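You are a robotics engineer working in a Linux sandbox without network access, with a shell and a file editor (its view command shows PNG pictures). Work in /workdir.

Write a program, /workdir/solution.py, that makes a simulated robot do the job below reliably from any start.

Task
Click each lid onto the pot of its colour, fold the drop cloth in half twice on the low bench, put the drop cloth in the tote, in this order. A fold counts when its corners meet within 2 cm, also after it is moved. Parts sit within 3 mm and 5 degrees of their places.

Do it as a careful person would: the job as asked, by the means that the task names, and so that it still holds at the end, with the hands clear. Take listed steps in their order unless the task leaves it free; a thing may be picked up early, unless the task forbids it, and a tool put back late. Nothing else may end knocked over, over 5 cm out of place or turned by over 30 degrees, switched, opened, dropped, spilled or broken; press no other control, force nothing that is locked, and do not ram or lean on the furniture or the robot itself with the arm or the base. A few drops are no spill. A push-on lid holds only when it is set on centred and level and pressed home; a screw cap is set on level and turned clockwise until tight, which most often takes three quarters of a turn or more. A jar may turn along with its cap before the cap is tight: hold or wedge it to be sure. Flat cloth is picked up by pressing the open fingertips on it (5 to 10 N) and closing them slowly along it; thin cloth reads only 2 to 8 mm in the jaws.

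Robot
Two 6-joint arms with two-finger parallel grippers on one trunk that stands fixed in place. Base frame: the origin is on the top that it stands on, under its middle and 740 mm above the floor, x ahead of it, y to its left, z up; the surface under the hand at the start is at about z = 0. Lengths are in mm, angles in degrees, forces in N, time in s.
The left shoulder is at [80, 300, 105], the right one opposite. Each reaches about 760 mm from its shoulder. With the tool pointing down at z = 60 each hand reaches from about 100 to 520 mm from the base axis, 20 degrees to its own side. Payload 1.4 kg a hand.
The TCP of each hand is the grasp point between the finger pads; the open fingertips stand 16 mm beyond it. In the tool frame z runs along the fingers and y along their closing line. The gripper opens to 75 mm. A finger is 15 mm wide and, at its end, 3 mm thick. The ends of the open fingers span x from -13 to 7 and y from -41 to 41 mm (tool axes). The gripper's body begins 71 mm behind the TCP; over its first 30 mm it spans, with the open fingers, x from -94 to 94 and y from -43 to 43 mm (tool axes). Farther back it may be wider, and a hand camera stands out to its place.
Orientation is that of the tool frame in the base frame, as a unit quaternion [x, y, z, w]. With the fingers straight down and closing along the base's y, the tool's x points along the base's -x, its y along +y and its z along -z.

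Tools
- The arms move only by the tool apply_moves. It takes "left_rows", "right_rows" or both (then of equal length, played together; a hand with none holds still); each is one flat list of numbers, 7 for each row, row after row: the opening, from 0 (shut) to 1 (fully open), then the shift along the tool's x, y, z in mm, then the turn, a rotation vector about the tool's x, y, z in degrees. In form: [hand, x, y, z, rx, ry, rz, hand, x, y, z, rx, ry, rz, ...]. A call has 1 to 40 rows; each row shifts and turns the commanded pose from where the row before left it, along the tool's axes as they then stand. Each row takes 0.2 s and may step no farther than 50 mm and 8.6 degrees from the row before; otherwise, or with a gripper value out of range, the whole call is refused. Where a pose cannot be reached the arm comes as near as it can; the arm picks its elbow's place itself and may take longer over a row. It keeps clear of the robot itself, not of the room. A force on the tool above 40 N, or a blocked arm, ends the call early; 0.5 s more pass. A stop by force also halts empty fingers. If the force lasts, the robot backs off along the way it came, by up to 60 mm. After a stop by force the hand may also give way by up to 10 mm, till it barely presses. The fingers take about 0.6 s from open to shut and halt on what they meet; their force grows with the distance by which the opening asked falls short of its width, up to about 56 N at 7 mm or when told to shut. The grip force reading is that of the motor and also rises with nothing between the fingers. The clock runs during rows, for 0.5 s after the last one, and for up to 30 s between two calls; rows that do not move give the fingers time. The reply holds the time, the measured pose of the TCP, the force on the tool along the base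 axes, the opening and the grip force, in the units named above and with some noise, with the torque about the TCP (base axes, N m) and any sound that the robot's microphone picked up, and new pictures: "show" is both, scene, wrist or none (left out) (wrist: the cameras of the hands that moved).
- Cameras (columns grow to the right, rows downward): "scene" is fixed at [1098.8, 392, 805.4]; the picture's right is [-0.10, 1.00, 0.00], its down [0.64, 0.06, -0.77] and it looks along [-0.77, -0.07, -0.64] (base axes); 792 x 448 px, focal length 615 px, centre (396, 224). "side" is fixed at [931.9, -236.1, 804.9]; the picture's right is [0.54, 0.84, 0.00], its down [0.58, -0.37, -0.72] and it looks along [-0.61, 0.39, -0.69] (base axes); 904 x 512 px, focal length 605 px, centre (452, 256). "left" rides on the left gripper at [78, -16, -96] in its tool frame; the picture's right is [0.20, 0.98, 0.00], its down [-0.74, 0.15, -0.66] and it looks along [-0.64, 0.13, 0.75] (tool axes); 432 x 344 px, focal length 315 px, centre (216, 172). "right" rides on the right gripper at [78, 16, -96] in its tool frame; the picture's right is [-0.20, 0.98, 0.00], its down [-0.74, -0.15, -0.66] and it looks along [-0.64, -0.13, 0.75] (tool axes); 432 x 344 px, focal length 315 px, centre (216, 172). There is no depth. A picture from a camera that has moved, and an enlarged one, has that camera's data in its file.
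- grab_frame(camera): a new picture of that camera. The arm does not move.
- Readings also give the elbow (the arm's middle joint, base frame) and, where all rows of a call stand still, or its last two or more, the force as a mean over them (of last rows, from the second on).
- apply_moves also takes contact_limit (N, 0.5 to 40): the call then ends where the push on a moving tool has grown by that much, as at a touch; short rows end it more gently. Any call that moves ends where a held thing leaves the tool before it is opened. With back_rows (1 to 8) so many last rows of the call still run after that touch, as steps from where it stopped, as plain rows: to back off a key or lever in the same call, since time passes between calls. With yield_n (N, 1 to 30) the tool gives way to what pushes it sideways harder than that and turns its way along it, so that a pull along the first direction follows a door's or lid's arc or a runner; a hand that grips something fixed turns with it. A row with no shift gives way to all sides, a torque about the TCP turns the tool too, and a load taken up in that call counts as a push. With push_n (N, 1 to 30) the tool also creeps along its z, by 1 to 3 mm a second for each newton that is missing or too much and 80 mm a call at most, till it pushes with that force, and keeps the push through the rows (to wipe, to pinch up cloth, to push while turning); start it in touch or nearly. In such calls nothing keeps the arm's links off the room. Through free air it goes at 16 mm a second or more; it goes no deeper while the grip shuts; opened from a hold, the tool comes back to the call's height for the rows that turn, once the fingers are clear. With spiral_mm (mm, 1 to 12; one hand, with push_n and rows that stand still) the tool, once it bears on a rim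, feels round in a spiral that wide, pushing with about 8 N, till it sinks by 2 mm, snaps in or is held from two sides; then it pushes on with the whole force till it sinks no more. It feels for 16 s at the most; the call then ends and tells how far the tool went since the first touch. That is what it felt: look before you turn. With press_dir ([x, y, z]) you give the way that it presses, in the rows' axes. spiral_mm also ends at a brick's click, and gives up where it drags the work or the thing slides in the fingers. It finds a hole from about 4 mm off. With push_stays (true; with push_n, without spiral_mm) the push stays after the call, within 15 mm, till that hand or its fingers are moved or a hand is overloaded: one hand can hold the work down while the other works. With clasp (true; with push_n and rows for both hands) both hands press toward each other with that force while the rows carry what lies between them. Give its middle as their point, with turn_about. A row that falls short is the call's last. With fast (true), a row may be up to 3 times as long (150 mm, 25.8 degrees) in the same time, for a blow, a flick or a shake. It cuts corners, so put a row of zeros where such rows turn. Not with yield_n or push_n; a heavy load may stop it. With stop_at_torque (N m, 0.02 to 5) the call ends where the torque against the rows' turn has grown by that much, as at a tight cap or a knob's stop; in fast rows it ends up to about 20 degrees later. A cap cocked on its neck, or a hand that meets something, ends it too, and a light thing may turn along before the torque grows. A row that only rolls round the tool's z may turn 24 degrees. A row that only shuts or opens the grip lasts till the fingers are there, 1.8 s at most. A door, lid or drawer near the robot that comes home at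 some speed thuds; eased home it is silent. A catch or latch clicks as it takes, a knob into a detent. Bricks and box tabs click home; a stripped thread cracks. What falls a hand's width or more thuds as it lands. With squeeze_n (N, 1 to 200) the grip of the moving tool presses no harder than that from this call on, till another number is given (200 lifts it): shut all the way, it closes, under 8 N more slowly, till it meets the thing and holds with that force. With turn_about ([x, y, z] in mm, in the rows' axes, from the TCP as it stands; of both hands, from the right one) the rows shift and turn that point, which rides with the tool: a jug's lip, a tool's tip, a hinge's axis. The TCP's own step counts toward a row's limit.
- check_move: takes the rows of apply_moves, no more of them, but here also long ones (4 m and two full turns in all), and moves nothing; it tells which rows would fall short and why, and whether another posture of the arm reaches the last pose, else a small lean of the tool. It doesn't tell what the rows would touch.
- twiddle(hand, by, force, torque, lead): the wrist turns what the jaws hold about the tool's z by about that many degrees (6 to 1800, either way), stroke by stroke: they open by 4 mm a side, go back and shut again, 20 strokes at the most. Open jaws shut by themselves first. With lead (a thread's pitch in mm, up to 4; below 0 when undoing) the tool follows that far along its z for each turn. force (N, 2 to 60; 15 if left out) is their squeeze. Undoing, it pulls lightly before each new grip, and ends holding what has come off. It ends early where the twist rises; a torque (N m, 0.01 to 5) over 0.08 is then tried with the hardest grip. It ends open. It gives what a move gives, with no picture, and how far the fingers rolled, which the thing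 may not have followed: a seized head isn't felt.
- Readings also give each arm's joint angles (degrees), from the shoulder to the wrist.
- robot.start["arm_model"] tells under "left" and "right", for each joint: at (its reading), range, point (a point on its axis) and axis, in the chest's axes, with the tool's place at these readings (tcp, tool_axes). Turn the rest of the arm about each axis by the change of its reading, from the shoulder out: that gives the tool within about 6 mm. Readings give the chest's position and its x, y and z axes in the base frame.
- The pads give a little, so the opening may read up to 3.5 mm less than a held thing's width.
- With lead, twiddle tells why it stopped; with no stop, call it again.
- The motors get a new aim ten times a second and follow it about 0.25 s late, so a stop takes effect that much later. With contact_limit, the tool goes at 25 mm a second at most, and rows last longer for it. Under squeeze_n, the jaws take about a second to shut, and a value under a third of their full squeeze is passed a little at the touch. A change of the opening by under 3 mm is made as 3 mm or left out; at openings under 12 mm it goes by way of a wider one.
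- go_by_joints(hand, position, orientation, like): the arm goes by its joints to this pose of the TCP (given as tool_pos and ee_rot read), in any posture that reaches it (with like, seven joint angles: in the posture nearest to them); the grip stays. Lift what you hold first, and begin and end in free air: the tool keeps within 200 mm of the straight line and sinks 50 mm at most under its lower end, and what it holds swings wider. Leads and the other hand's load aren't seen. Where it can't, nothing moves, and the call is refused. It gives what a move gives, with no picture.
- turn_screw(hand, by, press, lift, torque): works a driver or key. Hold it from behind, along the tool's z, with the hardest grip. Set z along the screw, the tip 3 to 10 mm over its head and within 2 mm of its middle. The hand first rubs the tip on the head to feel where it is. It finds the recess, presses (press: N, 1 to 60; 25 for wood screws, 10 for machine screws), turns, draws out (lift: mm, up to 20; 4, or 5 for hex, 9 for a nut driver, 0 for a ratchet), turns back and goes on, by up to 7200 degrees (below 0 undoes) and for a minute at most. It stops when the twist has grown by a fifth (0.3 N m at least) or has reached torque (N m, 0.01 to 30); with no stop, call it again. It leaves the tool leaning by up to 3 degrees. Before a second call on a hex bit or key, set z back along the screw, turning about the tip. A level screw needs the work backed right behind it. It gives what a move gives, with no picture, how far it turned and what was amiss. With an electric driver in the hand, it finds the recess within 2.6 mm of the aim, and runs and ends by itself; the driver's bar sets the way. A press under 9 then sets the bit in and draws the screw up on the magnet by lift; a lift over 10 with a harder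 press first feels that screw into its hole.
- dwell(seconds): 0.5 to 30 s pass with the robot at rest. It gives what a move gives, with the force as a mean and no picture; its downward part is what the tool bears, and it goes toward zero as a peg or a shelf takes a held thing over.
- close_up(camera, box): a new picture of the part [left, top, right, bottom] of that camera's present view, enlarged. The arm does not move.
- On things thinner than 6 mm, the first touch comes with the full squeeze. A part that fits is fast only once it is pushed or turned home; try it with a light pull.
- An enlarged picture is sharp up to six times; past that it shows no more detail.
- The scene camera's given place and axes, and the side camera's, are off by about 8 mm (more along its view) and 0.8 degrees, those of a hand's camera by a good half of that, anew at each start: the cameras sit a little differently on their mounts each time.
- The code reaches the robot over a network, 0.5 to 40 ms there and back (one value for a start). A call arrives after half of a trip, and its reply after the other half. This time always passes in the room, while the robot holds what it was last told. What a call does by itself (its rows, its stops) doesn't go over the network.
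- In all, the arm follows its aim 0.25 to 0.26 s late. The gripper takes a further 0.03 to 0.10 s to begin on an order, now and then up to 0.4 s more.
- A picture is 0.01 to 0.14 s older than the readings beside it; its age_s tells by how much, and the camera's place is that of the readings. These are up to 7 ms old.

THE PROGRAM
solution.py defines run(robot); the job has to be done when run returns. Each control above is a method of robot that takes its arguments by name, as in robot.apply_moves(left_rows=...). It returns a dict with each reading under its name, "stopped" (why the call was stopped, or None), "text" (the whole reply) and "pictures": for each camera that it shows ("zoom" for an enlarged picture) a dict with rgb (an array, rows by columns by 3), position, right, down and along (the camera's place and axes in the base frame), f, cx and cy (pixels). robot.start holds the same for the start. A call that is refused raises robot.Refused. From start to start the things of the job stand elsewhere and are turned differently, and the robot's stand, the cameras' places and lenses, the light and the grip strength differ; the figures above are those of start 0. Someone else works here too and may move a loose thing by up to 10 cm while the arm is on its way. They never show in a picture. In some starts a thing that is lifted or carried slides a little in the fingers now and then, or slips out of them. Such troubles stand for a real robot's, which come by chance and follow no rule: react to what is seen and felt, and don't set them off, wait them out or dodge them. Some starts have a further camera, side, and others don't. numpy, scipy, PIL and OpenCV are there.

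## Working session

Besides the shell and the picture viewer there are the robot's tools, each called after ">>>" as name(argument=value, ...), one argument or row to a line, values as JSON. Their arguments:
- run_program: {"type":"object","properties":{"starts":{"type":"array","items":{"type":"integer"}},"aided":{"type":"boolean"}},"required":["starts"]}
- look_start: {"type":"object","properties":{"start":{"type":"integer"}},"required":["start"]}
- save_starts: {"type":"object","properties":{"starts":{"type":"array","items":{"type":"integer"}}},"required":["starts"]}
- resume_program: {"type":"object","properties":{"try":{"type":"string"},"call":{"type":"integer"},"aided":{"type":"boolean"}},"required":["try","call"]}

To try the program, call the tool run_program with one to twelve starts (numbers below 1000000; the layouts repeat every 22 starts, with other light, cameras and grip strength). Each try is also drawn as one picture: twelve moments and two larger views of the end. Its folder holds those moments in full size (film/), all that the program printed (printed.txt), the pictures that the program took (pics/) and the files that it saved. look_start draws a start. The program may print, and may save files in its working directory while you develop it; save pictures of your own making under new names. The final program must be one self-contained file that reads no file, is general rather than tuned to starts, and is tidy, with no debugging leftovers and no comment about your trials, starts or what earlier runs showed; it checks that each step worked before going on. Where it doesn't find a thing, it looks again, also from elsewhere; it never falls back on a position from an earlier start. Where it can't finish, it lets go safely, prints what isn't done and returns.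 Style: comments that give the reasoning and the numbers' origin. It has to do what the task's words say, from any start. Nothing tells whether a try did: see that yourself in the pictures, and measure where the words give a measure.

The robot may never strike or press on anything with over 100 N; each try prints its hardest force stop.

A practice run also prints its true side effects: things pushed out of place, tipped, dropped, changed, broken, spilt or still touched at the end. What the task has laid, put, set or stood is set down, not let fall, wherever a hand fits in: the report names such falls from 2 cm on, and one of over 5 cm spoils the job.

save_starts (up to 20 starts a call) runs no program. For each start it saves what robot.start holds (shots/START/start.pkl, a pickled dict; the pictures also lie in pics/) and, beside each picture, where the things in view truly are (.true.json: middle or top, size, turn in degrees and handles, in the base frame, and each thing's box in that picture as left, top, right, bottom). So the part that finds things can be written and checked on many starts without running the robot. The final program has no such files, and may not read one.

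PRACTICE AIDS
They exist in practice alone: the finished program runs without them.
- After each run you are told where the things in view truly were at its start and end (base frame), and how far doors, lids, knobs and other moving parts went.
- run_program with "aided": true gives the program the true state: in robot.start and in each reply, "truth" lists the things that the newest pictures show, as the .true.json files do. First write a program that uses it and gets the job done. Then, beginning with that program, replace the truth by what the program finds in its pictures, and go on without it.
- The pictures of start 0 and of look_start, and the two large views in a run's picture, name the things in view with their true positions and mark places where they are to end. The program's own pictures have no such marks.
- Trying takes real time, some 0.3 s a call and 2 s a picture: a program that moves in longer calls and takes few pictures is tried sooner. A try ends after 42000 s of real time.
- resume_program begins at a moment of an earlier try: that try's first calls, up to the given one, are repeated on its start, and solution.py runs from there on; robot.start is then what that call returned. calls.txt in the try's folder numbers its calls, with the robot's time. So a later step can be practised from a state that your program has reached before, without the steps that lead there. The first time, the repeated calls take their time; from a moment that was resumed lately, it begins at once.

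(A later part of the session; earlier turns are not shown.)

>>> run_program(
  starts=[0,8,17,20,9,21,24,27,29,32,34,40],
  aided=true,
)

```text
start 0: the program ran to its end; ended at 1801 s after 1094 calls; force stops 0; side effects: drop cloth is still touched; picture: runs/104_start0/film.png
truly, at the start (base frame, mm): pot lid middle [405.0, -89.0, 19.0], turned 90.0 degrees; pot lid middle [483.0, -112.0, 19.0], turned 87.0 degrees; pot lid middle [245.0, -89.0, 19.0], turned 90.0 degrees; pot lid middle [325.0, -89.0, 19.0], turned 90.0 degrees; drop cloth middle [383.0, 276.0, 29.0], its own corners [[292.0, 377.0, 1.0], [366.0, 292.0, 1.0], [316.0, 182.0, 6.0], [492.0, 251.0, 2.0]], 16% lying open; low bench top [200.0, 330.0, 0.0], turned 90.0 degrees; tote top [348.0, 734.0, 4.0], turned 92.0 degrees; paint pot board middle [365.0, -35.0, 9.0], turned 90.0 degrees; paint pot strip middle [365.0, 1.0, 33.0], turned 90.0 degrees
truly, at the end (base frame, mm): pot lid middle [260.0, 2.0, 53.0], turned 110.0 degrees; pot lid middle [330.0, 2.0, 53.0], turned 97.0 degrees; pot lid middle [400.0, 2.0, 53.0], turned 89.0 degrees; pot lid middle [470.0, 2.0, 53.0], turned 108.0 degrees; drop cloth middle [414.0, 272.0, 487.0], its own corners [[494.0, 216.0, 372.0], [362.0, -26.0, 534.0], [422.0, 343.0, 284.0], [396.0, 540.0, 536.0]], 20% lying open; low bench top [200.0, 330.0, 0.0], turned 90.0 degrees; tote top [348.0, 734.0, 4.0], turned 92.0 degrees
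[]
saved lids after own call 374
saved short after own call 539
saved nipped after own call 594
saved once after own call 679
limit

start 8: the program ran to its end; ended at 1801 s after 1085 calls; force stops 0; side effects: drop cloth is still touched; picture: runs/104_start8/film.png
truly, at the start (base frame, mm): pot lid middle [505.0, -539.0, 19.0], turned 90.0 degrees; pot lid middle [602.0, -572.0, 15.0], turned 88.0 degrees; pot lid middle [319.0, -562.0, 15.0], turned 156.0 degrees; pot lid middle [430.0, -554.0, 19.0], turned 142.0 degrees; drop cloth middle [401.0, -165.0, 30.0], its own corners [[333.0, -51.0, 1.0], [374.0, -166.0, 1.0], [329.0, -241.0, 1.0], [474.0, -176.0, 1.0]], 15% lying open; low bench top [300.0, -120.0, 0.0], turned 90.0 degrees; tote top [492.0, 191.0, 4.0], turned 97.0 degrees; tote middle [492.0, 191.0, 30.0], turned 97.0 degrees; paint pot board middle [465.0, -485.0, 9.0], turned 90.0 degrees; paint pot strip middle [465.0, -449.0, 33.0], turned 90.0 degrees
truly, at the end (base frame, mm): pot lid middle [359.0, -467.0, 53.0], turned 92.0 degrees; pot lid middle [429.0, -464.0, 53.0], turned 107.0 degrees; pot lid middle [499.0, -460.0, 53.0], turned -110.0 degrees; pot lid middle [568.0, -457.0, 53.0], turned 145.0 degrees; drop cloth middle [461.0, -201.0, 19.0], its own corners [[454.0, -334.0, 1.0], [538.0, -386.0, 12.0], [282.0, -197.0, 8.0], [416.0, 33.0, 121.0]], 43% lying open; low bench top [300.0, -120.0, 0.0], turned 90.0 degrees; tote top [492.0, 191.0, 4.0], turned 97.0 degrees; tote middle [492.0, 191.0, 30.0], turned 97.0 degrees; paint pot strip middle [464.0, -462.0, 33.0], turned 93.0 degrees; paint pot board middle [466.0, -498.0, 9.0], turned 93.0 degrees; lamp work board middle [305.0, -370.0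, -355.0], turned 90.0 degrees
[]
saved lids after own call 211
saved short after own call 539
saved nipped after own call 611
saved once after own call 700
limit

start 17: the program ran to its end; ended at 1801 s after 1049 calls; force stops 0; side effects: drop cloth is still touched; picture: runs/104_start17/film.png
truly, at the start (base frame, mm): pot lid middle [428.0, -139.0, 19.0], turned -176.0 degrees; pot lid middle [510.0, -170.0, 14.0], turned -101.0 degrees; pot lid middle [245.0, -139.0, 19.0], turned 90.0 degrees; pot lid middle [325.0, -139.0, 19.0], turned 90.0 degrees; drop cloth middle [365.0, 275.0, 27.0], its own corners [[297.0, 402.0, 3.0], [343.0, 276.0, 1.0], [294.0, 160.0, 2.0], [469.0, 260.0, 1.0]], 16% lying open; low bench top [200.0, 280.0, 0.0], turned 90.0 degrees; tote top [380.0, 607.0, 4.0], turned 80.0 degrees; paint pot board middle [365.0, -85.0, 9.0], turned 90.0 degrees; paint pot strip middle [365.0, -49.0, 33.0], turned 90.0 degrees; tote middle [380.0, 607.0, 30.0], turned 80.0 degrees
truly, at the end (base frame, mm): pot lid middle [259.0, -49.0, 53.0], turned -165.0 degrees; pot lid middle [329.0, -49.0, 53.0], turned -21.0 degrees; pot lid middle [399.0, -49.0, 53.0], turned 90.0 degrees; pot lid middle [469.0, -49.0, 53.0], turned 91.0 degrees; drop cloth middle [388.0, 237.0, 444.0], its own corners [[369.0, 493.0, 552.0], [384.0, 332.0, 264.0], [371.0, -56.0, 532.0], [425.0, 162.0, 278.0]], 15% lying open; low bench top [200.0, 280.0, 0.0], turned 90.0 degrees; tote top [380.0, 618.0, 4.0], turned 80.0 degrees
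[]
saved lids after own call 203
saved short after own call 385
saved nipped after own call 460
saved short after own call 584
saved nipped after own call 686
saved once after own call 753
limit

start 20: the program ran to its end; ended at 1801 s after 1129 calls; force stops 0; side effects: none; picture: runs/104_start20/film.png
truly, at the start (base frame, mm): pot lid middle [505.0, -539.0, 19.0], turned 90.0 degrees; pot lid middle [620.0, -567.0, 14.0], turned -164.0 degrees; pot lid middle [345.0, -539.0, 19.0], turned 90.0 degrees; pot lid middle [420.0, -553.0, 19.0], turned 64.0 degrees; drop cloth middle [386.0, -160.0, 27.0], its own corners [[322.0, -55.0, 3.0], [375.0, -134.0, 1.0], [307.0, -241.0, 1.0], [491.0, -177.0, 2.0]], 15% lying open; tote top [460.0, 272.0, 4.0], turned 88.0 degrees; tote middle [460.0, 272.0, 30.0], turned 88.0 degrees; paint pot board middle [465.0, -485.0, 9.0], turned 90.0 degrees; paint pot strip middle [465.0, -449.0, 33.0], turned 90.0 degrees; inlay leaflet middle [384.0, 355.0, -232.0], turned 90.0 degrees
truly, at the end (base frame, mm): pot lid middle [360.0, -449.0, 53.0], turned 89.0 degrees; pot lid middle [430.0, -449.0, 53.0], turned -157.0 degrees; pot lid middle [500.0, -448.0, 53.0], turned 111.0 degrees; pot lid middle [570.0, -448.0, 53.0], turned 74.0 degrees; drop cloth middle [355.0, -60.0, 4.0], its own corners [[281.0, -177.0, 5.0], [274.0, -182.0, 4.0], [277.0, -189.0, 1.0], [291.0, -168.0, 13.0]], 27% lying open; low bench top [300.0, -120.0, 0.0], turned 90.0 degrees; tote top [460.0, 272.0, 4.0], turned 88.0 degrees; tote middle [460.0, 272.0, 30.0], turned 88.0 degrees; paint pot strip middle [465.0, -449.0, 33.0], turned 90.0 degrees; paint pot board middle [465.0, -485.0, 9.0], turned 90.0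 degrees
[]
saved lids after own call 224
saved short after own call 397
saved short after own call 520
saved nipped after own call 570
saved once after own call 644
saved short after own call 870
saved nipped after own call 929
saved once after own call 996
limit

start 9: the program ran to its end; ended at 1801 s after 1052 calls; force stops 0; side effects: none; picture: runs/104_start9/film.png
truly, at the start (base frame, mm): pot lid middle [405.0, -89.0, 19.0], turned 90.0 degrees; pot lid middle [485.0, -89.0, 19.0], turned 90.0 degrees; pot lid middle [245.0, -89.0, 19.0], turned 90.0 degrees; pot lid middle [325.0, -89.0, 19.0], turned 90.0 degrees; drop cloth middle [347.0, 281.0, 31.0], its own corners [[258.0, 375.0, 1.0], [332.0, 285.0, 1.0], [293.0, 169.0, 6.0], [442.0, 280.0, 37.0]], 15% lying open; low bench top [200.0, 330.0, 0.0], turned 90.0 degrees; tote top [365.0, 694.0, 4.0], turned 95.0 degrees; paint pot board middle [365.0, -35.0, 9.0], turned 90.0 degrees; paint pot strip middle [365.0, 1.0, 33.0], turned 90.0 degrees; tote middle [365.0, 694.0, 30.0], turned 95.0 degrees
truly, at the end (base frame, mm): pot lid middle [259.0, 0.0, 53.0], turned 98.0 degrees; pot lid middle [329.0, 0.0, 53.0], turned 109.0 degrees; pot lid middle [399.0, 0.0, 53.0], turned 80.0 degrees; pot lid middle [469.0, 0.0, 53.0], turned 89.0 degrees; drop cloth middle [426.0, 306.0, 2.0], its own corners [[352.0, 507.0, 13.0], [281.0, 175.0, 4.0], [275.0, 159.0, 1.0], [354.0, 501.0, 1.0]], 51% lying open; low bench top [200.0, 330.0, 0.0], turned 90.0 degrees; tote top [365.0, 694.0, 4.0], turned 95.0 degrees; paint pot strip middle [364.0, 0.0, 33.0], turned 90.0 degrees; paint pot board middle [365.0, -35.0, 9.0], turned 90.0 degrees
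[]
saved lids after own call 164
saved short after own call 638
saved nipped after own call 715
saved short after own call 902
saved nipped after own call 958
saved once after own call 1033
limit

start 21: the program ran to its end; ended at 1802 s after 1030 calls; force stops 0; side effects: drop cloth is still touched; picture: runs/104_start21/film.png
truly, at the start (base frame, mm): pot lid middle [401.0, -106.0, 19.0], turned 87.0 degrees; pot lid middle [485.0, -89.0, 19.0], turned 90.0 degrees; pot lid middle [227.0, -117.0, 16.0], turned 175.0 degrees; pot lid middle [326.0, -111.0, 19.0], turned 165.0 degrees; drop cloth middle [410.0, 323.0, 29.0], its own corners [[339.0, 427.0, 1.0], [394.0, 326.0, 1.0], [334.0, 236.0, 14.0], [493.0, 317.0, 1.0]], 14% lying open; low bench top [200.0, 330.0, 0.0], turned 90.0 degrees; tote top [347.0, 678.0, 4.0], turned 86.0 degrees; paint pot board middle [365.0, -35.0, 9.0], turned 90.0 degrees; paint pot strip middle [365.0, 1.0, 33.0], turned 90.0 degrees; tote middle [347.0, 678.0, 30.0], turned 86.0 degrees
truly, at the end (base frame, mm): pot lid middle [260.0, 1.0, 53.0], turned 109.0 degrees; pot lid middle [330.0, 1.0, 53.0], turned 109.0 degrees; pot lid middle [400.0, 1.0, 53.0], turned 167.0 degrees; pot lid middle [470.0, 1.0, 53.0], turned 164.0 degrees; drop cloth middle [385.0, 177.0, 495.0], its own corners [[359.0, 380.0, 531.0], [420.0, 134.0, 553.0], [363.0, -53.0, 528.0], [389.0, 90.0, 299.0]], 19% lying open; low bench top [200.0, 330.0, 0.0], turned 90.0 degrees; tote top [347.0, 678.0, 4.0], turned 86.0 degrees
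[]
saved lids after own call 180
saved short after own call 360
limit

start 24: the program ran to its end; ended at 1801 s after 1082 calls; force stops 0; side effects: drop cloth is still touched; picture: runs/104_start24/film.png
truly, at the start (base frame, mm): pot lid middle [505.0, -539.0, 19.0], turned 90.0 degrees; pot lid middle [614.0, -525.0, 19.0], turned -45.0 degrees; pot lid middle [347.0, -519.0, 19.0], turned 86.0 degrees; pot lid middle [425.0, -539.0, 19.0], turned 90.0 degrees; drop cloth middle [401.0, -169.0, 26.0], its own corners [[345.0, -44.0, 2.0], [397.0, -141.0, 1.0], [317.0, -244.0, 9.0], [424.0, -229.0, 49.0]], 16% lying open; low bench top [300.0, -120.0, 0.0], turned 90.0 degrees; tote top [467.0, 241.0, 4.0], turned 88.0 degrees; tote middle [467.0, 241.0, 30.0], turned 88.0 degrees; paint pot board middle [465.0, -485.0, 9.0], turned 90.0 degrees; paint pot strip middle [465.0, -449.0, 33.0], turned 90.0 degrees; small spray bottle middle [-240.0, -700.0, 272.0], turned -90.0 degrees
truly, at the end (base frame, mm): pot lid middle [360.0, -450.0, 53.0], turned 91.0 degrees; pot lid middle [430.0, -450.0, 53.0], turned -67.0 degrees; pot lid middle [500.0, -450.0, 53.0], turned 137.0 degrees; pot lid middle [570.0, -449.0, 53.0], turned 122.0 degrees; drop cloth middle [442.0, -139.0, 4.0], its own corners [[456.0, -329.0, 38.0], [300.0, -54.0, 49.0], [249.0, -44.0, 1.0], [424.0, -338.0, 1.0]], 50% lying open; low bench top [300.0, -120.0, 0.0], turned 90.0 degrees; tote top [467.0, 241.0, 4.0], turned 88.0 degrees; paint pot strip middle [465.0, -450.0, 33.0], turned 90.0 degrees; paint pot board middle [465.0, -485.0, 9.0], turned 90.0 degrees; tote middle [467.0, 241.0, 30.0], turned 88.0 degrees
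[]
saved lids after own call 183
saved short after own call 446
saved nipped after own call 500
saved once after own call 566
saved short after own call 993
saved nipped after own call 1044
limit

start 27: the program ran to its end; ended at 1800 s after 1113 calls; force stops 0; side effects: drop cloth is still touched; picture: runs/104_start27/film.png
truly, at the start (base frame, mm): pot lid middle [505.0, -539.0, 19.0], turned 90.0 degrees; pot lid middle [586.0, -557.0, 19.0], turned 135.0 degrees; pot lid middle [345.0, -539.0, 19.0], turned 90.0 degrees; pot lid middle [421.0, -521.0, 19.0], turned -107.0 degrees; drop cloth middle [438.0, -233.0, 30.0], its own corners [[352.0, -122.0, 1.0], [426.0, -219.0, 1.0], [387.0, -317.0, 6.0], [508.0, -224.0, 25.0]], 15% lying open; tote top [507.0, 243.0, 4.0], turned 88.0 degrees; tote middle [507.0, 243.0, 30.0], turned 88.0 degrees; paint pot board middle [465.0, -485.0, 9.0], turned 90.0 degrees; paint pot strip middle [465.0, -449.0, 33.0], turned 90.0 degrees; inlay leaflet middle [384.0, 355.0, -232.0], turned 90.0 degrees; wax pad middle [-280.0, -520.0, 175.0]; small spray bottle middle [-240.0, -700.0, 272.0], turned -90.0 degrees
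truly, at the end (base frame, mm): pot lid middle [361.0, -450.0, 53.0], turned 90.0 degrees; pot lid middle [431.0, -450.0, 53.0], turned 136.0 degrees; pot lid middle [501.0, -450.0, 53.0], turned 91.0 degrees; pot lid middle [571.0, -450.0, 53.0], turned -147.0 degrees; drop cloth middle [554.0, -52.0, 14.0], its own corners [[557.0, -259.0, 11.0], [638.0, -14.0, 76.0], [430.0, 34.0, 4.0], [338.0, -52.0, 2.0]], 44% lying open; low bench top [300.0, -120.0, 0.0], turned 90.0 degrees; tote top [507.0, 243.0, 4.0], turned 88.0 degrees; tote middle [507.0, 243.0, 30.0], turned 88.0 degrees; paint pot strip middle [466.0, -450.0, 33.0], turned 90.0 degrees; paint pot board middle [465.0, -485.0, 9.0], turned 90.0 degrees
truly, parts that move: small spray bottle trigger turns from 0 (shut) to 20 (open) degrees: -0 at the start, -0 to -0 on the way, -0 at the end
[]
saved lids after own call 241
saved short after own call 458
saved nipped after own call 508
saved once after own call 557
saved twice after own call 676
saved in after own call 709
limit

start 29: the program ran to its end; ended at 1800 s after 1113 calls; force stops 0; side effects: drop cloth is still touched; picture: runs/104_start29/film.png
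truly, at the start (base frame, mm): pot lid middle [405.0, -139.0, 19.0], turned 90.0 degrees; pot lid middle [519.0, -159.0, 15.0], turned -30.0 degrees; pot lid middle [248.0, -174.0, 17.0], turned -144.0 degrees; pot lid middle [325.0, -139.0, 19.0], turned 90.0 degrees; drop cloth middle [302.0, 259.0, 26.0], its own corners [[233.0, 386.0, 1.0], [267.0, 266.0, 1.0], [195.0, 134.0, 38.0], [399.0, 224.0, 1.0]], 21% lying open; low bench top [200.0, 280.0, 0.0], turned 90.0 degrees; tote top [346.0, 700.0, 4.0], turned 80.0 degrees; paint pot board middle [365.0, -85.0, 9.0], turned 90.0 degrees; paint pot strip middle [365.0, -49.0, 33.0], turned 90.0 degrees; tote middle [346.0, 700.0, 30.0], turned 80.0 degrees
truly, at the end (base frame, mm): pot lid middle [260.0, -49.0, 53.0], turned 110.0 degrees; pot lid middle [330.0, -49.0, 53.0], turned 31.0 degrees; pot lid middle [400.0, -49.0, 53.0], turned -169.0 degrees; pot lid middle [470.0, -49.0, 53.0], turned 89.0 degrees; drop cloth middle [421.0, 246.0, 4.0], its own corners [[216.0, 135.0, 2.0], [356.0, 459.0, 6.0], [505.0, 398.0, 7.0], [391.0, 74.0, 6.0]], 53% lying open; low bench top [200.0, 280.0, 0.0], turned 90.0 degrees; tote top [346.0, 700.0, 4.0], turned 80.0 degrees; paint pot strip middle [365.0, -49.0, 33.0], turned 90.0 degrees; tote middle [346.0, 700.0, 30.0], turned 80.0 degrees; paint pot board middle [365.0, -85.0, 9.0], turned 90.0 degrees
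[]
saved lids after own call 171
saved short after own call 354
saved nipped after own call 413
saved once after own call 479
saved twice after own call 616
saved short after own call 1069
limit

start 32: the program ran to its end; ended at 1801 s after 1026 calls; force stops 0; side effects: drop cloth is still touched; picture: runs/104_start32/film.png
truly, at the start (base frame, mm): pot lid middle [505.0, -539.0, 19.0], turned 90.0 degrees; pot lid middle [598.0, -558.0, 19.0], turned -138.0 degrees; pot lid middle [345.0, -539.0, 19.0], turned 90.0 degrees; pot lid middle [425.0, -539.0, 19.0], turned 90.0 degrees; drop cloth middle [420.0, -204.0, 27.0], its own corners [[354.0, -80.0, 1.0], [416.0, -183.0, 1.0], [342.0, -304.0, 12.0], [529.0, -221.0, 1.0]], 18% lying open; low bench top [300.0, -120.0, 0.0], turned 90.0 degrees; tote top [480.0, 238.0, 4.0], turned 87.0 degrees; tote middle [480.0, 238.0, 30.0], turned 87.0 degrees; paint pot board middle [465.0, -485.0, 9.0], turned 90.0 degrees; paint pot strip middle [465.0, -449.0, 33.0], turned 90.0 degrees; wax pad middle [-280.0, -520.0, 175.0]; small spray bottle middle [-240.0, -700.0, 272.0], turned -90.0 degrees
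truly, at the end (base frame, mm): pot lid middle [360.0, -449.0, 53.0], turned 72.0 degrees; pot lid middle [430.0, -449.0, 53.0], turned -136.0 degrees; pot lid middle [500.0, -449.0, 53.0], turned 111.0 degrees; pot lid middle [570.0, -449.0, 53.0], turned 88.0 degrees; drop cloth middle [382.0, -237.0, 465.0], its own corners [[414.0, -523.0, 538.0], [300.0, -312.0, 311.0], [368.0, 5.0, 516.0], [283.0, -129.0, 327.0]], 26% lying open; low bench top [300.0, -120.0, 0.0], turned 90.0 degrees; tote top [480.0, 238.0, 4.0], turned 87.0 degrees
truly, parts that move: small spray bottle trigger turns from 0 (shut) to 20 (open) degrees: -0 at the start, -0 to -0 on the way, -0 at the end
[]
saved lids after own call 193
limit

start 34: the program ran to its end; ended at 1802 s after 1061 calls; force stops 0; side effects: drop cloth is still touched; picture: runs/104_start34/film.png
truly, at the start (base frame, mm): pot lid middle [455.0, -189.0, 19.0], turned 90.0 degrees; pot lid middle [535.0, -189.0, 19.0], turned 90.0 degrees; pot lid middle [299.0, -173.0, 19.0], turned 7.0 degrees; pot lid middle [375.0, -189.0, 19.0], turned 90.0 degrees; drop cloth middle [375.0, 181.0, 33.0], its own corners [[307.0, 289.0, 1.0], [373.0, 190.0, 1.0], [319.0, 65.0, 5.0], [405.0, 191.0, 61.0]], 16% lying open; low bench top [250.0, 230.0, 0.0], turned 90.0 degrees; tote top [399.0, 645.0, 4.0], turned 72.0 degrees; paint pot board middle [415.0, -135.0, 9.0], turned 90.0 degrees; paint pot strip middle [415.0, -99.0, 33.0], turned 90.0 degrees; tote middle [399.0, 645.0, 30.0], turned 72.0 degrees
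truly, at the end (base frame, mm): pot lid middle [310.0, -100.0, 53.0], turned 112.0 degrees; pot lid middle [380.0, -100.0, 53.0], turned 100.0 degrees; pot lid middle [450.0, -99.0, 53.0], turned -22.0 degrees; pot lid middle [520.0, -99.0, 53.0], turned 91.0 degrees; drop cloth middle [430.0, 219.0, 5.0], its own corners [[439.0, 400.0, 50.0], [291.0, 125.0, 43.0], [233.0, 114.0, 1.0], [394.0, 418.0, 13.0]], 52% lying open; low bench top [250.0, 230.0, 0.0], turned 90.0 degrees; tote top [399.0, 645.0, 4.0], turned 72.0 degrees; tote middle [399.0, 645.0, 30.0], turned 72.0 degrees; paint pot strip middle [415.0, -100.0, 33.0], turned 90.0 degrees; paint pot board middle [415.0, -135.0, 9.0], turned 90.0 degrees
[]
saved lids after own call 187
saved short after own call 350
saved short after own call 608
saved nipped after own call 658
saved short after own call 1029
limit

start 40: the program ran to its end; ended at 1801 s after 1121 calls; force stops 0; side effects: drop cloth is still touched; picture: runs/104_start40/film.png
truly, at the start (base frame, mm): pot lid middle [405.0, -139.0, 19.0], turned 90.0 degrees; pot lid middle [485.0, -139.0, 19.0], turned 90.0 degrees; pot lid middle [237.0, -127.0, 19.0], turned -55.0 degrees; pot lid middle [325.0, -139.0, 19.0], turned 90.0 degrees; drop cloth middle [343.0, 194.0, 27.0], its own corners [[284.0, 318.0, 1.0], [334.0, 214.0, 1.0], [248.0, 104.0, 9.0], [379.0, 140.0, 71.0]], 17% lying open; low bench top [200.0, 280.0, 0.0], turned 90.0 degrees; tote top [326.0, 707.0, 4.0], turned 87.0 degrees; paint pot board middle [365.0, -85.0, 9.0], turned 90.0 degrees; paint pot strip middle [365.0, -49.0, 33.0], turned 90.0 degrees; tote middle [326.0, 707.0, 30.0], turned 87.0 degrees
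truly, at the end (base frame, mm): pot lid middle [259.0, -50.0, 53.0], turned 112.0 degrees; pot lid middle [329.0, -49.0, 53.0], turned 112.0 degrees; pot lid middle [399.0, -49.0, 53.0], turned -63.0 degrees; pot lid middle [469.0, -49.0, 53.0], turned 90.0 degrees; drop cloth middle [389.0, 245.0, 432.0], its own corners [[369.0, -33.0, 543.0], [337.0, 144.0, 268.0], [387.0, 513.0, 548.0], [407.0, 354.0, 262.0]], 19% lying open; low bench top [200.0, 280.0, 0.0], turned 90.0 degrees; tote top [325.0, 707.0, 4.0], turned 87.0 degrees
[]
saved lids after own call 205
saved short after own call 370
saved nipped after own call 420
saved once after own call 476
saved twice after own call 607
saved in after own call 640
saved short after own call 978
saved nipped after own call 1041
limit
```

```bash
cd /workdir; python3 dev/ov.py 104 | cut -c1-1700
```

```text
== 104_start0 137@205 trouble: the red lid is not where it was|263@376 trouble: the red lid does not go over the rim|443 span 480 l2r r0r|471 span 259 l1F r0r|509 span 573 l2F r0r|539 span 339 l2F r3F|562 put|594 nipped l1F r0F|654 placed l2F r0F|658 folded|669 patted|767@1190 !! the cloth lies out of the right hand's reach|813 span 371 l3r r2r|821@1303 !! the cloth was not carried through: out of reach|827@1314 !! the cloth was not carried through: out of reach|909 span 344 l3r r1N|944 span 586 l3N r1N|973 span 324 l3N r2F|995@1617 !! no corner of the cloth lies flat|1033 span 584 l3N r1N|1063 span 341 l0F r1N
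== 104_start17 55@112 trouble: the green lid is not where it was|290 span 562 l3N r1r|318 span 308 l0F r1r|354 span 541 l3F r1r|385 span 328 l3F r2F|431 put|460 nipped l0F r1F|514 span 324 l0N r1F|554 span 583 l0N r2F|584 span 326 l3F r2F|631 put|686 nipped l0F r1F|714 placed l0F r1F|718 folded|729 patted|749@1267 WOULD the cloth's corners do not meet|816@1375 !! a corner of the cloth is not to be had|890 span 524 l1N r3r|954 span 415 l0N r3r|990 span 586 l0N r2N|1019 span 332 l3F r2N
== 104_start20 99@163 trouble: the blue lid has to be taken anew|298 span 510 l0r r2r|328 span 227 l0r r1F|368 span 549 l0r r2F|397 span 326 l3F r2F|453 span 318 l3N r2F|491 span 584 l3N r1F|520 span 330 l0F r1F|540 put|570 nipped l3F r2F|619 placed l3F r2F|623 folded|634 patted|708@1149 !! a corner of the cloth is not to be had|775 span 585 l0N r2N|804 span 327 l0N r1F|840 span 602 l0N r2F|870 span 356 l3F r2F|899 put|929 nipped l0F r1F|957 placed l0F r1F|961 folded|972 patted|1082 side l3r r0r|1085 dragged l3r r0r|1091 creep l3r r0r|1096 creep l3r r0r|1101 creep l3r r0r|1110 placed l3r r0r|1115 folded|1126 squared
== 104_start21 266 span 519 l2r r0N|296 span 331 l1F r0N|329 span 585 l2F r0N|360 span 319 l2F r3F|406 span 320 l2F r3N|440 span 587 l1F r3N|462@777 !! no corner of the cloth lies flat|504 span 587 l1F r3r|542 span 308 l2F r3r|578 span 554 l1F r3r|611 span 428 l1F r2N|646 span 546 l0r r2N|671@1149 !! no corner of the cloth lies flat|702 span 476 l0r r2r|731 span 273 l3F r2r|753@1294 !! no corner of the cloth lies flat|790 span 524 l0r r2r|815@1398 !! no corner of the cloth lies flat|864 span 573 l0r r2N|893 span 331 l3F r2N|915@1593 !! no corner of the cloth lies flat|950 span 570 l0r r2N|981 span 277 l0r r1F|1003@1745 !! no corner of the cloth lies flat
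== 104_start24 141@210 trouble: the red lid is not where it was|256 span 464 l2r r0r|287 span 349 l2r r3F|312@493 !! no corner of the cloth lies flat|348 span 573 l2r r0N|378 span 337 l1F r0N|416 span 590 l2F r0N|446 span 329 l2F r3F|470 put|500 nipped l1F r0F|527 placed l1F r0F|531 folded|542 patted|634@1012 !! a corner of the cloth is not to be had|735 span 369 l1r r3N|768 span 352 l1r r3N|809 span 344 l1r r3N|855 span 376 l1r r3N|892 span 570 l1r r3N|920 span 278 l1r r0F|963 span 565 l1r r3F|993 span 310 l2F r3F|1014 put|1044 nipped l1F r0F
== 104_start27 120@192 trouble: the yellow lid has slipped out|204@315 trouble: the red lid is not where it was|324 span 341 l2N r0r|361 span 585 l2N r0r|389 span 281 l1F r0r|429 span 555 l2F r0r|458 span 329 l2F r3F|478 put|508 nipped l1F r0F|532 placed l1F r0F|536 folded|547 patted|614 side l2r r2r|617 dragged l2r r2r|623 creep l1r r2r|628 creep l1r r2r|633 creep l1r r2r|642 placed l1r r2r|647 folded|658 squared|676@1080 WOULD the cloth's corners do not meet|695 scooped l1r|698 stow l1r|703 stow l1r|714 stowed|732@1155 WOULD the cloth's corners do not meet|739@1160 RESULT ["the cloth's corners are not seen to meet"]|757@1182 !! the fingers missed the cloth|786@1226 !! the fingers missed the cloth|815@1268 !! the cloth was not carried through: stopped in row 12 (lef|888 span 269 l1r r3N|925 span 588 l1N r3N|953 span 290 l1N r0F|975@1545 !! no corner of the cloth lies flat|1009 span 520 l1N r3r|1031@1646 !! no corner of the cloth lies flat|1065 span 496 l1N r3r|1093 span 266 l1N r0F
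== 104_start29 250 span 487 l0r r2N|280 span 330 l3F r2N|324 span 583 l0F r2N|354 span 323 l0F r1F|383 put|413 nipped l3F r2F|440 placed l0F r2F|444 folded|455 patted|554 side l1r r2r|557 dragged l1r r2r|563 creep l1r r2r|568 creep l1r r2r|573 creep l1r r2r|582 placed l1r r2r|587 folded|598 squared|616@941 WOULD the cloth's corners do not meet|653@1007 !! a corner of the cloth is not in sight|718 span 585 l3N r1N|746 span 307 l0F r1N|768@1197 !! no corner of the cloth lies flat|811 span 489 l3r r1N|855 span 432 l3r r0N|891 span 581 l2r r0N|919 span 301 l2r r3F|940@1498 !! the cloth was not carried through: out of reach|975 span 519 l2r r0r|1001 span 264 l1F r0r|1039 span 573 l2F r0r|1069 span 330 l2F r3F|1098 put
== 104_start32 54@108 trouble: the green lid is not where it was|286 span 535 l2r r0r|308@503 !! no corner of the cloth lies flat|342 span 484 l2r r1N|364@606 !! no corner of the cloth lies flat|393 span 449 l2r r1N|415@702 !! no corner of the cloth lies flat|450 span 406 l2r r1r|498 span 532 l3N r1r|535 span 591 l3N r1N|565 span 299 l0F r1N|602 span 585 l3F r1N|666 span 468 l3F r0N|708 span 572 l2r r0N|736 span 301 l2r r3F|775 span 574 l2r r0F|797@1374 !! no corner of the cloth lies flat|832 span 540 l2N r0F|860 span 299 l2N r3F|899 span 553 l2N r0F|927@1612 !! no corner of the cloth lies flat|962 span 575 l2r r0F|989 span 277 l2r r3F
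== 104_start34 248 span 549 l2N r0N|284 span 280 l1F r0N|321 span 540 l2F r0N|350 span 325 l2F r3F|397 span 329 l2N r3F|434 span 593 l2N r0F|477 span 452 l3N r0F|514 span 559 l3N r1r|542 span 300 l0F r1r|579 span 573 l3F r1r|608 span 339 l3F r2F|628 put|658 nipped l0F r1F|661@1088 !! the cloth was not carried through: stopped in row 4 (left|697 span 590 l3N r1F|725 span 295 l3N r2F|748@1244 !! the cloth was not carried through: out of reach|790 span 551 l3r r1F|822 span 412 l3r r0N|861 span 579 l2r r0N|893 span 407 l2r r1N|930 span 589 l3N r1N|959 span 321 l3N r2F|999 span 584 l3N r1F|1029 span 324 l0F r1F
== 104_start40 266 span 479 l0N r2r|302 span 262 l3F r2r|340 span 582 l0F r2r|370 span 330 l0F r1F|390 put|420 nipped l3F r2F|451 placed l3F r2F|455 folded|466 patted|545 side l1r r1r|548 dragged l1r r2r|554 creep l1r r1r|559 creep l1r r1r|564 creep l1r r1r|573 placed l1r r1r|578 folded|589 squared|607@925 WOULD the cloth's corners do not meet|625 scooped l1r|629 stow l1r|634 stow l1r|645 stowed|649@986 WOULD the cloth's corners do not meet|656@991 RESULT ["the cloth's corners are not seen to meet"]|720 span 312 l1r r3N|758 span 575 l1r r3N|795 span 365 l1r r0F|843 span 579 l1r r3N|873 span 337 l2F r3N|909 span 592 l1F r3N|978 span 316 l1F r0F|1010 put|1041 nipped l2F r3F|1090 span 335 l2N r3F
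== 104_start8 93@153 trouble: the blue lid has to be taken anew|284 span 586 l0N r2N|315 span 334 l0N r1F|337@538 !! no corner of the cloth lies flat|372 span 545 l0N r2r|406 span 412 l1N r2r|445 span 582 l1N r3r|471 span 259 l2F r3r|510 span 589 l1F r3r|539 span 332 l1F r0F|559 put|611 nipped l2F r3F|655 placed l2F r3F|659 folded|670 patted|696@1107 WOULD the cloth's corners do not meet|758@1202 !! a corner of the cloth is not to be had|824 span 406 l0N r1N|854 span 334 l0N r1F|876@1411 !! no corner of the cloth lies flat|918 span 361 l0N r2r|962 span 354 l3N r1r|1001 span 567 l3N r1N|1031 span 321 l0F r1N|1068 span 576 l3F r1N
== 104_start9 237 span 558 l0N r2r|271 span 450 l1N r2r|308 span 544 l1N r3r|335 span 199 l2F r3r|370 span 474 l0F r3r|392@644 !! no corner of the cloth lies flat|422 span 445 l0F r2r|452 span 345 l1F r2r|488 span 468 l0F r2r|510@854 !! no corner of the cloth lies flat|546 span 536 l0F r2r|572 span 232 l3F r2r|608 span 534 l0F r2r|638 span 320 l0F r1F|683 put|715 nipped l3F r2F|761@1302 !! the cloth has slipped out|797 span 592 l3F r1N|825 span 314 l0F r1N|873 span 588 l3F r1N|902 span 340 l3F r2F|928 put|958 nipped l0F r1F|1008 placed l3F r1F|1012 folded|1023 patted
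```

```bash
cd /workdir; for x in "20 634 708" "24 542 634" "29 455 554" "40 466 545"; do set -- $x; echo "=== $1"; sh dev/f.sh 104_start$1 $2 $3 200 | grep -E "measured|pinch|pressed|# shut|behind|## |before" | sed -E 's/ hems \[[^]]*\]//; s/ outline.*//' | cut -c1-150; done
```

```text
=== 20
634: ## patted t=1030 [[256,-11,5],[414,-307,1],[416,-339,1],[260,-36,1]] []
640: # measured [-2.5 -0.4 0. ] right tip [21.6 -0.7 84.2] o 74.70 {1: [35,11,0],2: [4,2,0]}
640: before [18.7 -6.3 0. ]
644: # measured [ 12.4 -16.6 0. ] right tip [ 8.7 2.2 82.1] o 74.70 {0: [7,3,4],3: [19,-19,0]}
644: before [ 6. -3.1 0. ]
647: pinch right ([249.1 -9.6] in -21) yaw 71.83 lean 10.00
650: pressed [-1.2 -0.8 2.4] [-1.2,-0.9,14.6] level -7.81
658: pinch right ([249.2 -12.8] in -19) yaw 68.65 lean 10.00
661: pressed [-0.5 0.4 3.7] [0.1,-2.6,16.4] level -11.14
669: pinch right ([245.9 -13.3] in -18) yaw 70.58 lean 10.00
673: pressed [-2.9 -0.1 2.1] [0.7,0.2,14.6] level -6.18
677: # shut right tip [ 27.6 -10.6 2.7] o 1.50 {0: [7,11,0],3: [28,-9,10]}
679: behind 1542.843 of 7285
685: pinch right ([247.9 -9.8] in -22) yaw 72.08 lean 10.00
688: pressed [-1. 0.9 4.4] [-1.0,-1.5,16.0] level -13.16
696: pinch right ([249.1 -13.1] in -14) yaw 68.08 lean 10.00
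699: pressed [-0.6 1. 3.6] [-0.8,-2.0,15.7] level -11.26
703: # shut right tip [34.1 -5.5 3.5] o 1.50 {0: [20,9,0],3: [35,-7,11]}
705: behind 2947.951 of 7120
=== 24
542: ## patted t=873 [[386,-346,11],[255,-37,3],[245,-12,1],[382,-334,1]] []
548: # measured [-3.2 -0.4 0. ] right tip [19.5 -9.3 83.2] o 74.40 {0: [1,-1,10],3: [11,6,0]}
548: before [ 17.6 -11.2 0. ]
552: # measured [ 12.4 -23.7 0. ] right tip [-2.2 2.3 76.4] o 74.40 {1: [26,-18,2],2: [8,2,0]}
552: before [ 6.7 -2.9 0. ]
566: # measured [ 10.6 -15.6 0. ] right tip [19.1 6.4 85. ] o 74.70 {1: [19,-15,0],2: [8,2,0]}
569: pinch right ([237.8 -14.6] in -22) yaw 68.96 lean 10.00
572: pressed [ 0.8 -1.6 0.5] [0.2,-1.5,12.8] level -7.81
576: # shut right tip [26.1 -8.3 0.9] o 1.90 {1: [30,-9,1],2: [6,6,0]}
578: behind 2160.5208 of 7044
584: pinch right ([235. -12.4] in -22) yaw 68.46 lean 10.00
588: pressed [-0.9 -1.9 1.6] [0.0,-0.5,15.8] level -10.89
596: pinch right ([231.3 -8.5] in -26) yaw 68.07 lean 10.00
599: pressed [ 0.8 -1.9 0. ] [0.5,0.4,11.5] level -6.25
603: # shut right tip [33. -7.5 1.3] o 1.90 {1: [36,-6,2],2: [8,3,0]}
605: behind 2259.6833 of 7073
611: pinch right ([228.6 -9.1] in -21) yaw 63.57 lean 10.00
614: pressed [ 1.8 -1.6 2.7] [-0.6,-1.9,15.1] level -13.15
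622: pinch right ([218.7 -23.2] in -10) yaw 69.14 lean 10.00
625: pressed [ 1.8 -1. 1.7] [0.2,-1.6,14.0] level -10.83
629: # shut right tip [34.2 -8.5 0.9] o 1.90 {1: [40,3,2],2: [19,19,0]}
631: behind 2544.6167 of 6631
=== 29
455: ## patted t=713 [[346,467,1],[201,152,1],[209,157,17],[345,473,9]] []
461: # measured [-1.8 0.4 0. ] left tip [32.4 9.2 86.2] o 75.10 {0: [11,3,0],3: [5,4,8]}
461: before [ 1.9 12.3 0. ]
465: # measured [ 28.3 -14.8 0. ] left tip [ 34. -17.2 85.8] o 75.10 {1: [7,2,0],2: [16,4,16]}
465: before [ 30.1 -10.5 0. ]
479: # measured [ 3.5 -1.4 0. ] left tip [ 4. -3.6 84.2] o 74.70 {1: [8,1,0],2: [12,1,12]}
482: pinch left ([197.3 144.1] in 26) yaw -68.99 lean 10.00
486: pressed [-1.7 0.4 1.4] [-0.2,0.5,9.4] level 7.88
490: # shut left tip [22. -1.1 1.2] o 1.60 {1: [26,3,1],2: [26,-1,7]}
492: behind 1004.14105 of 6901
498: pinch left ([198.1 140.7] in 27) yaw -64.38 lean 10.00
501: pressed [-0.1 1.7 2.5] [0.3,-0.4,15.5] level 11.05
509: pinch left ([192.2 143.8] in 22) yaw -63.18 lean 10.00
513: pressed [-1.3 1. 0.8] [0.1,1.5,11.0] level 6.02
517: # shut left tip [26. 0.1 0.6] o 1.60 {1: [30,0,7],2: [32,-11,3]}
519: behind 9.993926 of 6913
523: pinch right ([420.6 42. ] in 115) yaw 21.01 lean 20.00
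526: pressed [-1.7 0.5 2.3] [-1.6,-1.1,12.5] level 8.19
534: pinch right ([416.1 35.4] in 111) yaw 24.76 lean 20.00
537: pressed [-2. -0.2 3. ] [-2.6,-0.4,11.5] level 10.95
545: pinch right ([415.7 29.8] in 110) yaw 21.35 lean 15.00
548: pressed [-1.4 1.3 1.1] [-1.1,0.1,12.5] level 5.91
552: # shut right tip [23.6 -1.1 4. ] o 1.80 {}
554: ## side t=870 [[349,442,1],[260,174,38],[278,160,31],[345,445,10]] [('l',1,8,1.6,'r'),('r',2,171,1.8,'r')]
=== 40
466: ## patted t=724 [[340,482,1],[269,138,2],[272,147,4],[343,484,1]] []
472: # measured [-0.4 1.8 0. ] left tip [47.5 1.1 87.4] o 74.90 {0: [8,-3,0],3: [8,1,0]}
472: before [16.9 7.6 0. ]
476: # measured [7.1 5.7 0. ] left tip [ 27.8 -16.6 86.8] o 74.90 {1: [4,1,1],2: [11,7,3]}
476: before [10.9 -9.7 0. ]
479: pinch left ([268. 137.2] in 34) yaw -56.31 lean 10.00
482: pressed [-2.7 1.9 -0.6] [-1.2,1.7,12.8] level 7.14
486: # shut left tip [24.6 5.2 -0.2] o 1.70 {1: [16,-4,0],2: [26,0,5]}
488: behind 1951.772 of 6949
494: pinch left ([263.2 135.9] in 33) yaw -55.62 lean 10.00
497: pressed [-0.7 1.1 1. ] [-1.1,0.7,15.2] level 10.88
501: # shut left tip [25.8 2.8 0.3] o 1.40 {1: [9,1,0],2: [28,-6,6]}
503: behind 1887.3611 of 6937
509: pinch left ([260.7 136.3] in 31) yaw -57.33 lean 10.00
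513: pressed [-2.1 0.5 -0.5] [-1.2,1.7,9.5] level 5.88
517: # shut left tip [28.4 3.8 0.3] o 2.40 {1: [30,-2,1],2: [29,-6,18]}
519: behind 6.429981 of 6846
523: pinch right ([501.2 80.6] in 133) yaw 33.69 lean 35.00
527: pressed [1.4 2.7 0.5] [-1.0,-0.6,10.8] level 8.60
535: pinch right ([497.5 74.2] in 122) yaw 43.19 lean 35.00
539: pressed [-2.1 2.3 1.8] [-4.1,-2.9,10.9] level 11.82
543: # shut right tip [20.9 -3.1 4.5] o 1.70 {}
545: ## side t=848 [[335,467,1],[324,174,32],[322,170,49],[337,464,3]] [('l',1,6,2.2,'r'),('r',1,185,1.7,'r')]
```

```bash
cd /workdir; cat exp/lab_two.py | cut -c1-250; for d in runs/10[34]_*; do grep -B1 -H "## L2" $d/notes.txt | grep -v "^--" | paste - - | grep -E "## (patted|side|placed|folded|squared|stowed)" | sed -E 's/runs.([0-9]+)_start([0-9]+).notes.txt-([0-9]+): ## ([a-z]+).*## L2 L3 L4/\1.\2:\3 \4/; s/ outline.*//' ; done | cut -c1-150
```

```text
def once19(robot):
    m=load(robot,'085_start19',Stower,'short');m.take(robot.start)
    for a in m.arms:
        a.wound=np.zeros(6);a.push=np.zeros(3);a.hold=None;a.grip=min(1,a.opening/JAW);m.reset_aim(a);a.wish=a.pose[1]
    return m,{m.near:Corner(V(378,391,1),-72*DEG),m.far:Corner(V(221.3,70.7,1),17*DEG)}
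_see=see
def see(m,text,arm=None,corner=None,shoot=True):
    _see(m,text,arm,corner,shoot)
    t=[t for t in m.robot.truth if t['name']=='drop cloth']
    if t and not arm:
        c=truth_corners(m);d=c[:,None]-c;o=np.array(t[0]['corners']);e=o[np.abs(norm(o-c[0])-250).argmin()]-c[0];R=turn(2,heading(e)+np.pi/2)
        note('  ## L2 L3 L4',((c[[3,2,1]]-c[0])@R).round().astype(int).tolist(),'MAX %.0f'%norm(d).max(),'top',t[0]['top_z'],'tip',((m.near.tip-c[0])@R).round(),'outline',((o-c[0])@R).round().astype(int).tolist())
_check=Folder.check_stack
def quick(s,arm,corner,layers): return corner,5
103.14:665 placed [[-31, -12, 26], [-371, -26, 23], [-346, -13, 16]] MAX 372 top 28.00 tip [-367.  -22.    6.]
103.14:669 folded [[-26, 8, 17], [-370, -8, 15], [-350, -5, 8]] MAX 370 top 20.00 tip [-390.  -23.   40.]
103.14:680 patted [[-25, 8, 15], [-372, -4, 6], [-350, -2, 4]] MAX 372 top 19.00 tip [-363.  -17.   42.]
103.14:722 placed [[-12, 14, 14], [-346, 51, -6], [-323, 51, -6]] MAX 350 top 27.00 tip [-4. 10. -5.]
103.14:749 side [[-10, -11, 28], [0, -302, -19], [-6, -281, -19]] MAX 302 top 54.00 tip [-2.  4.  4.]
103.14:776 placed [[0, 24, 12], [-20, 12, -10], [-1, 15, -7]] MAX 32 top 43.00 tip [1. 6. 2.]
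103.14:781 folded [[8, -4, -5], [-1, 10, -6], [19, 13, -5]] MAX 24 top 26.00 tip [24. 91. 42.]
103.14:792 squared [[23, -4, 3], [11, 10, 1], [32, 12, 3]] MAX 34 top 23.00 tip [ 15.  20. 111.]
103.14:824 placed [[21, -5, 4], [9, 9, 1], [31, 10, 3]] MAX 32 top 51.00 tip [-198.  106.  176.]
103.21:621 placed [[27, -10, 7], [352, -26, 27], [351, 0, -1]] MAX 353 top 29.00 tip [350. -20.   9.]
103.21:627 folded [[15, 6, 4], [362, -2, 8], [351, 1, 0]] MAX 362 top 23.00 tip [347. -18.  44.]
103.21:638 patted [[16, 9, 4], [364, -4, 7], [354, -2, 0]] MAX 364 top 19.00 tip [346. -16.  48.]
103.21:665 placed [[25, 2, 14], [359, 9, 7], [349, 9, 0]] MAX 359 top 21.00 tip [21. -1.  6.]
103.21:685 placed [[22, -2, 10], [358, 8, 5], [349, 8, 0]] MAX 358 top 23.00 tip [17. -6.  8.]
103.21:703 placed [[23, -5, 12], [355, 9, 3], [349, 8, 0]] MAX 355 top 24.00 tip [21. -5.  9.]
103.3:482 placed [[-15, 38, -25], [-357, 35, -25], [-330, 26, -5]] MAX 360 top 26.00 tip [ -6.   8. -19.]
103.3:486 folded [[-13, 2, -12], [-357, -2, -11], [-342, 4, -2]] MAX 357 top 18.00 tip [  5. -19.  28.]
103.3:497 patted [[-11, 4, -12], [-362, 0, -12], [-346, 8, -3]] MAX 362 top 18.00 tip [ -8. -23.  34.]
103.3:524 placed [[-7, 2, -13], [-354, 0, -13], [-337, -9, 12]] MAX 354 top 26.00 tip [-340.   -8.   -6.]
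103.3:546 placed [[-3, 1, -13], [-351, 2, -11], [-334, -9, 12]] MAX 351 top 26.00 tip [-335.   -7.   -7.]
103.3:567 placed [[-1, -1, -13], [-350, 6, -13], [-332, -14, 13]] MAX 350 top 27.00 tip [-327.   -8.   -7.]
103.3:587 placed [[0, -2, -13], [-346, 5, -11], [-327, -9, 15]] MAX 346 top 29.00 tip [-329.   -9.   -7.]
103.6:857 placed [[-24, -18, 31], [-353, -26, 21], [-347, 4, 4]] MAX 355 top 32.00 tip [-351.  -22.    7.]
103.6:861 folded [[-15, 8, 13], [-356, 4, 13], [-350, 2, 5]] MAX 356 top 18.00 tip [-365.  -24.   44.]
103.6:872 patted [[-15, 8, 13], [-359, 8, 5], [-351, 4, 2]] MAX 359 top 18.00 tip [-353.  -21.   43.]
103.6:899 placed [[-22, -6, 27], [-349, 21, 6], [-344, 17, 2]] MAX 350 top 28.00 tip [-17. -16.   8.]
103.6:931 side [[-18, -19, 25], [0, -289, -21], [2, -287, -23]] MAX 290 top 52.00 tip [-0. -4.  2.]
103.6:959 placed [[25, 19, 18], [-5, 23, -11], [-5, 21, -13]] MAX 43 top 35.00 tip [ 7.  2. -1.]
103.6:964 folded [[-20, 9, -2], [-6, 2, -6], [-4, 0, -8]] MAX 22 top 22.00 tip [10. 13. 39.]
103.6:975 squared [[-10, 7, -4], [5, 1, -7], [7, -1, -9]] MAX 20 top 20.00 tip [ 11. -17.  97.]
103.6:1030 stowed [[-13, 2, -4], [-2, 1, -8], [-2, 8, -9]] MAX 14 top 45.00 tip [-464.   13.  235.]
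104.0:654 placed [[-36, 8, -22], [313, 64, -23], [319, 47, -2]] MAX 357 top 24.00 tip [319.  57. -17.]
104.0:658 folded [[-21, -17, 1], [332, 20, 0], [329, 23, 18]] MAX 355 top 21.00 tip [339.  11.  41.]
104.0:669 patted [[-22, -20, 1], [333, 15, 0], [331, 21, 12]] MAX 356 top 21.00 tip [332.   9.  46.]
104.17:714 placed [[4, 32, -26], [-341, 64, -26], [-313, 51, -22]] MAX 348 top 27.00 tip [ 10.  -4. -18.]
104.17:718 folded [[-17, 26, 0], [-364, 25, 0], [-337, 19, 2]] MAX 365 top 18.00 tip [ 1. -8. 39.]
104.17:729 patted [[-17, 27, 0], [-363, 26, 0], [-333, 17, 2]] MAX 364 top 18.00 tip [-13.  -9.  48.]
104.20:619 placed [[-30, -14, 4], [-348, -35, 2], [-335, -24, -5]] MAX 349 top 23.00 tip [-350.  -34.    1.]
104.20:623 folded [[-25, -1, -3], [-360, -11, -5], [-336, -23, -5]] MAX 361 top 17.00 tip [-360.  -32.   38.]
104.20:634 patted [[-24, 7, -4], [-365, -12, -4], [-335, -23, -4]] MAX 365 top 17.00 tip [-348.  -33.   45.]
104.20:957 placed [[27, 12, -18], [-322, 61, -23], [-314, 37, -14]] MAX 352 top 28.00 tip [-318.   37.  -14.]
104.20:961 folded [[23, -9, -13], [-326, 36, -19], [-331, 16, -18]] MAX 354 top 20.00 tip [-332.   13.   23.]
104.20:972 patted [[23, -12, -10], [-329, 30, -14], [-338, 25, -13]] MAX 363 top 18.00 tip [-320.   10.   30.]
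104.20:1082 side [[3, 4, 3], [0, -284, -32], [1, -276, -29]] MAX 290 top 53.00 tip [-3.  1. -4.]
104.20:1110 placed [[-4, -5, 1], [-31, 11, -17], [-23, 10, -14]] MAX 37 top 22.00 tip [-0.  4. -7.]
104.20:1115 folded [[6, -13, 6], [-11, 8, -6], [-4, 8, -3]] MAX 29 top 27.00 tip [10. 53. 39.]
104.20:1126 squared [[5, -12, 8], [-10, 8, -4], [-3, 8, -1]] MAX 28 top 27.00 tip [  3.  -9. 105.]
104.24:527 placed [[13, 40, -14], [357, 33, -14], [327, 20, -8]] MAX 359 top 26.00 tip [ 7. 13. -6.]
104.24:531 folded [[6, 18, -32], [350, 19, -32], [325, 15, -30]] MAX 352 top 33.00 tip [-3. -8.  9.]
104.24:542 patted [[13, -2, -10], [362, -19, -10], [335, -17, -8]] MAX 363 top 23.00 tip [ 17. -27.  35.]
104.27:532 placed [[7, 28, -10], [354, 33, -10], [331, 14, 19]] MAX 356 top 30.00 tip [ 4.  3. -2.]
104.27:536 folded [[12, 21, -20], [358, 19, -20], [340, 17, -7]] MAX 359 top 21.00 tip [ 7. -5. 22.]
104.27:547 patted [[14, 14, -3], [365, 0, -3], [347, -1, 10]] MAX 365 top 16.00 tip [18. -8. 42.]
104.27:614 side [[13, 13, -4], [302, -47, 23], [295, -40, 11]] MAX 306 top 41.00 tip [305. -41.  26.]
104.27:642 placed [[10, 12, -2], [19, -16, 7], [161, -126, 13]] MAX 205 top 30.00 tip [28. -5.  9.]
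104.27:647 folded [[12, 14, -2], [-4, -8, 8], [164, -123, 12]] MAX 205 top 33.00 tip [29. 39. 50.]
104.27:658 squared [[12, 14, -2], [-6, -7, 6], [164, -124, 12]] MAX 207 top 33.00 tip [ 14.   1. 109.]
104.27:714 stowed [[20, 13, 0], [-2, -23, 10], [154, -131, 13]] MAX 203 top 52.00 tip [-647.  407.  229.]
104.29:440 placed [[-3, -16, 32], [-322, -9, 18], [-344, 12, 0]] MAX 344 top 33.00 tip [-4. -5.  7.]
104.29:444 folded [[9, 2, 9], [-330, 1, 19], [-342, 10, 0]] MAX 351 top 20.00 tip [-1. -7. 43.]
104.29:455 patted [[5, 3, 8], [-339, 6, 16], [-347, 12, 0]] MAX 352 top 17.00 tip [ 5. -8. 47.]
104.29:554 side [[1, 5, 9], [-286, -50, 30], [-281, -28, 37]] MAX 294 top 39.00 tip [-284.  -25.   30.]
104.29:582 placed [[1, 4, 7], [-119, -180, 2], [-19, -7, 21]] MAX 220 top 36.00 tip [-21.   1.  12.]
104.29:587 folded [[2, 3, 9], [-120, -182, 2], [7, -25, 4]] MAX 221 top 40.00 tip [-55.  54.  54.]
104.29:598 squared [[2, 3, 8], [-120, -182, 2], [7, -25, 4]] MAX 221 top 40.00 tip [-25.  22. 109.]
104.40:451 placed [[-9, -25, 10], [-324, -13, 21], [-349, 9, 6]] MAX 349 top 24.00 tip [ -6. -23.   7.]
104.40:455 folded [[1, -9, 2], [-340, 2, 9], [-350, 6, 6]] MAX 351 top 18.00 tip [ 10. -27.  42.]
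104.40:466 patted [[2, -3, 0], [-342, 9, 3], [-351, 10, 1]] MAX 354 top 17.00 tip [ -8. -20.  47.]
104.40:545 side [[-3, -3, 2], [-294, -42, 48], [-290, -43, 31]] MAX 301 top 49.00 tip [-285.  -38.   30.]
104.40:573 placed [[-2, 3, 0], [-19, -12, 29], [-25, -14, 14]] MAX 37 top 30.00 tip [-31.  -3.  12.]
104.40:578 folded [[-3, 2, 1], [21, -21, 2], [-4, -37, 16]] MAX 41 top 24.00 tip [-44.  29.  52.]
104.40:589 squared [[-3, 3, 0], [21, -21, 2], [-4, -37, 15]] MAX 42 top 24.00 tip [-18.   0. 110.]
104.40:645 stowed [[-8, 0, 2], [14, -27, 5], [-22, -36, 15]] MAX 45 top 63.00 tip [ 120. -351.  245.]
104.8:655 placed [[5, -23, 5], [318, -7, 8], [349, 9, 0]] MAX 349 top 23.00 tip [  2. -21.   5.]
104.8:659 folded [[-12, -5, 0], [328, 25, 0], [349, 9, 0]] MAX 361 top 18.00 tip [-11. -24.  42.]
104.8:670 patted [[-18, -4, 0], [328, 24, 0], [350, 8, 0]] MAX 368 top 18.00 tip [  6. -16.  45.]
104.9:1008 placed [[-3, 20, -14], [-353, 25, -14], [-337, 12, -10]] MAX 354 top 19.00 tip [ 1. 14. -8.]
104.9:1012 folded [[-6, 5, -19], [-356, 5, -19], [-337, 0, -17]] MAX 356 top 20.00 tip [ 7. -7. 24.]
104.9:1023 patted [[-8, 0, -13], [-358, -3, -13], [-339, -6, -10]] MAX 358 top 16.00 tip [-6. -6. 34.]
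```

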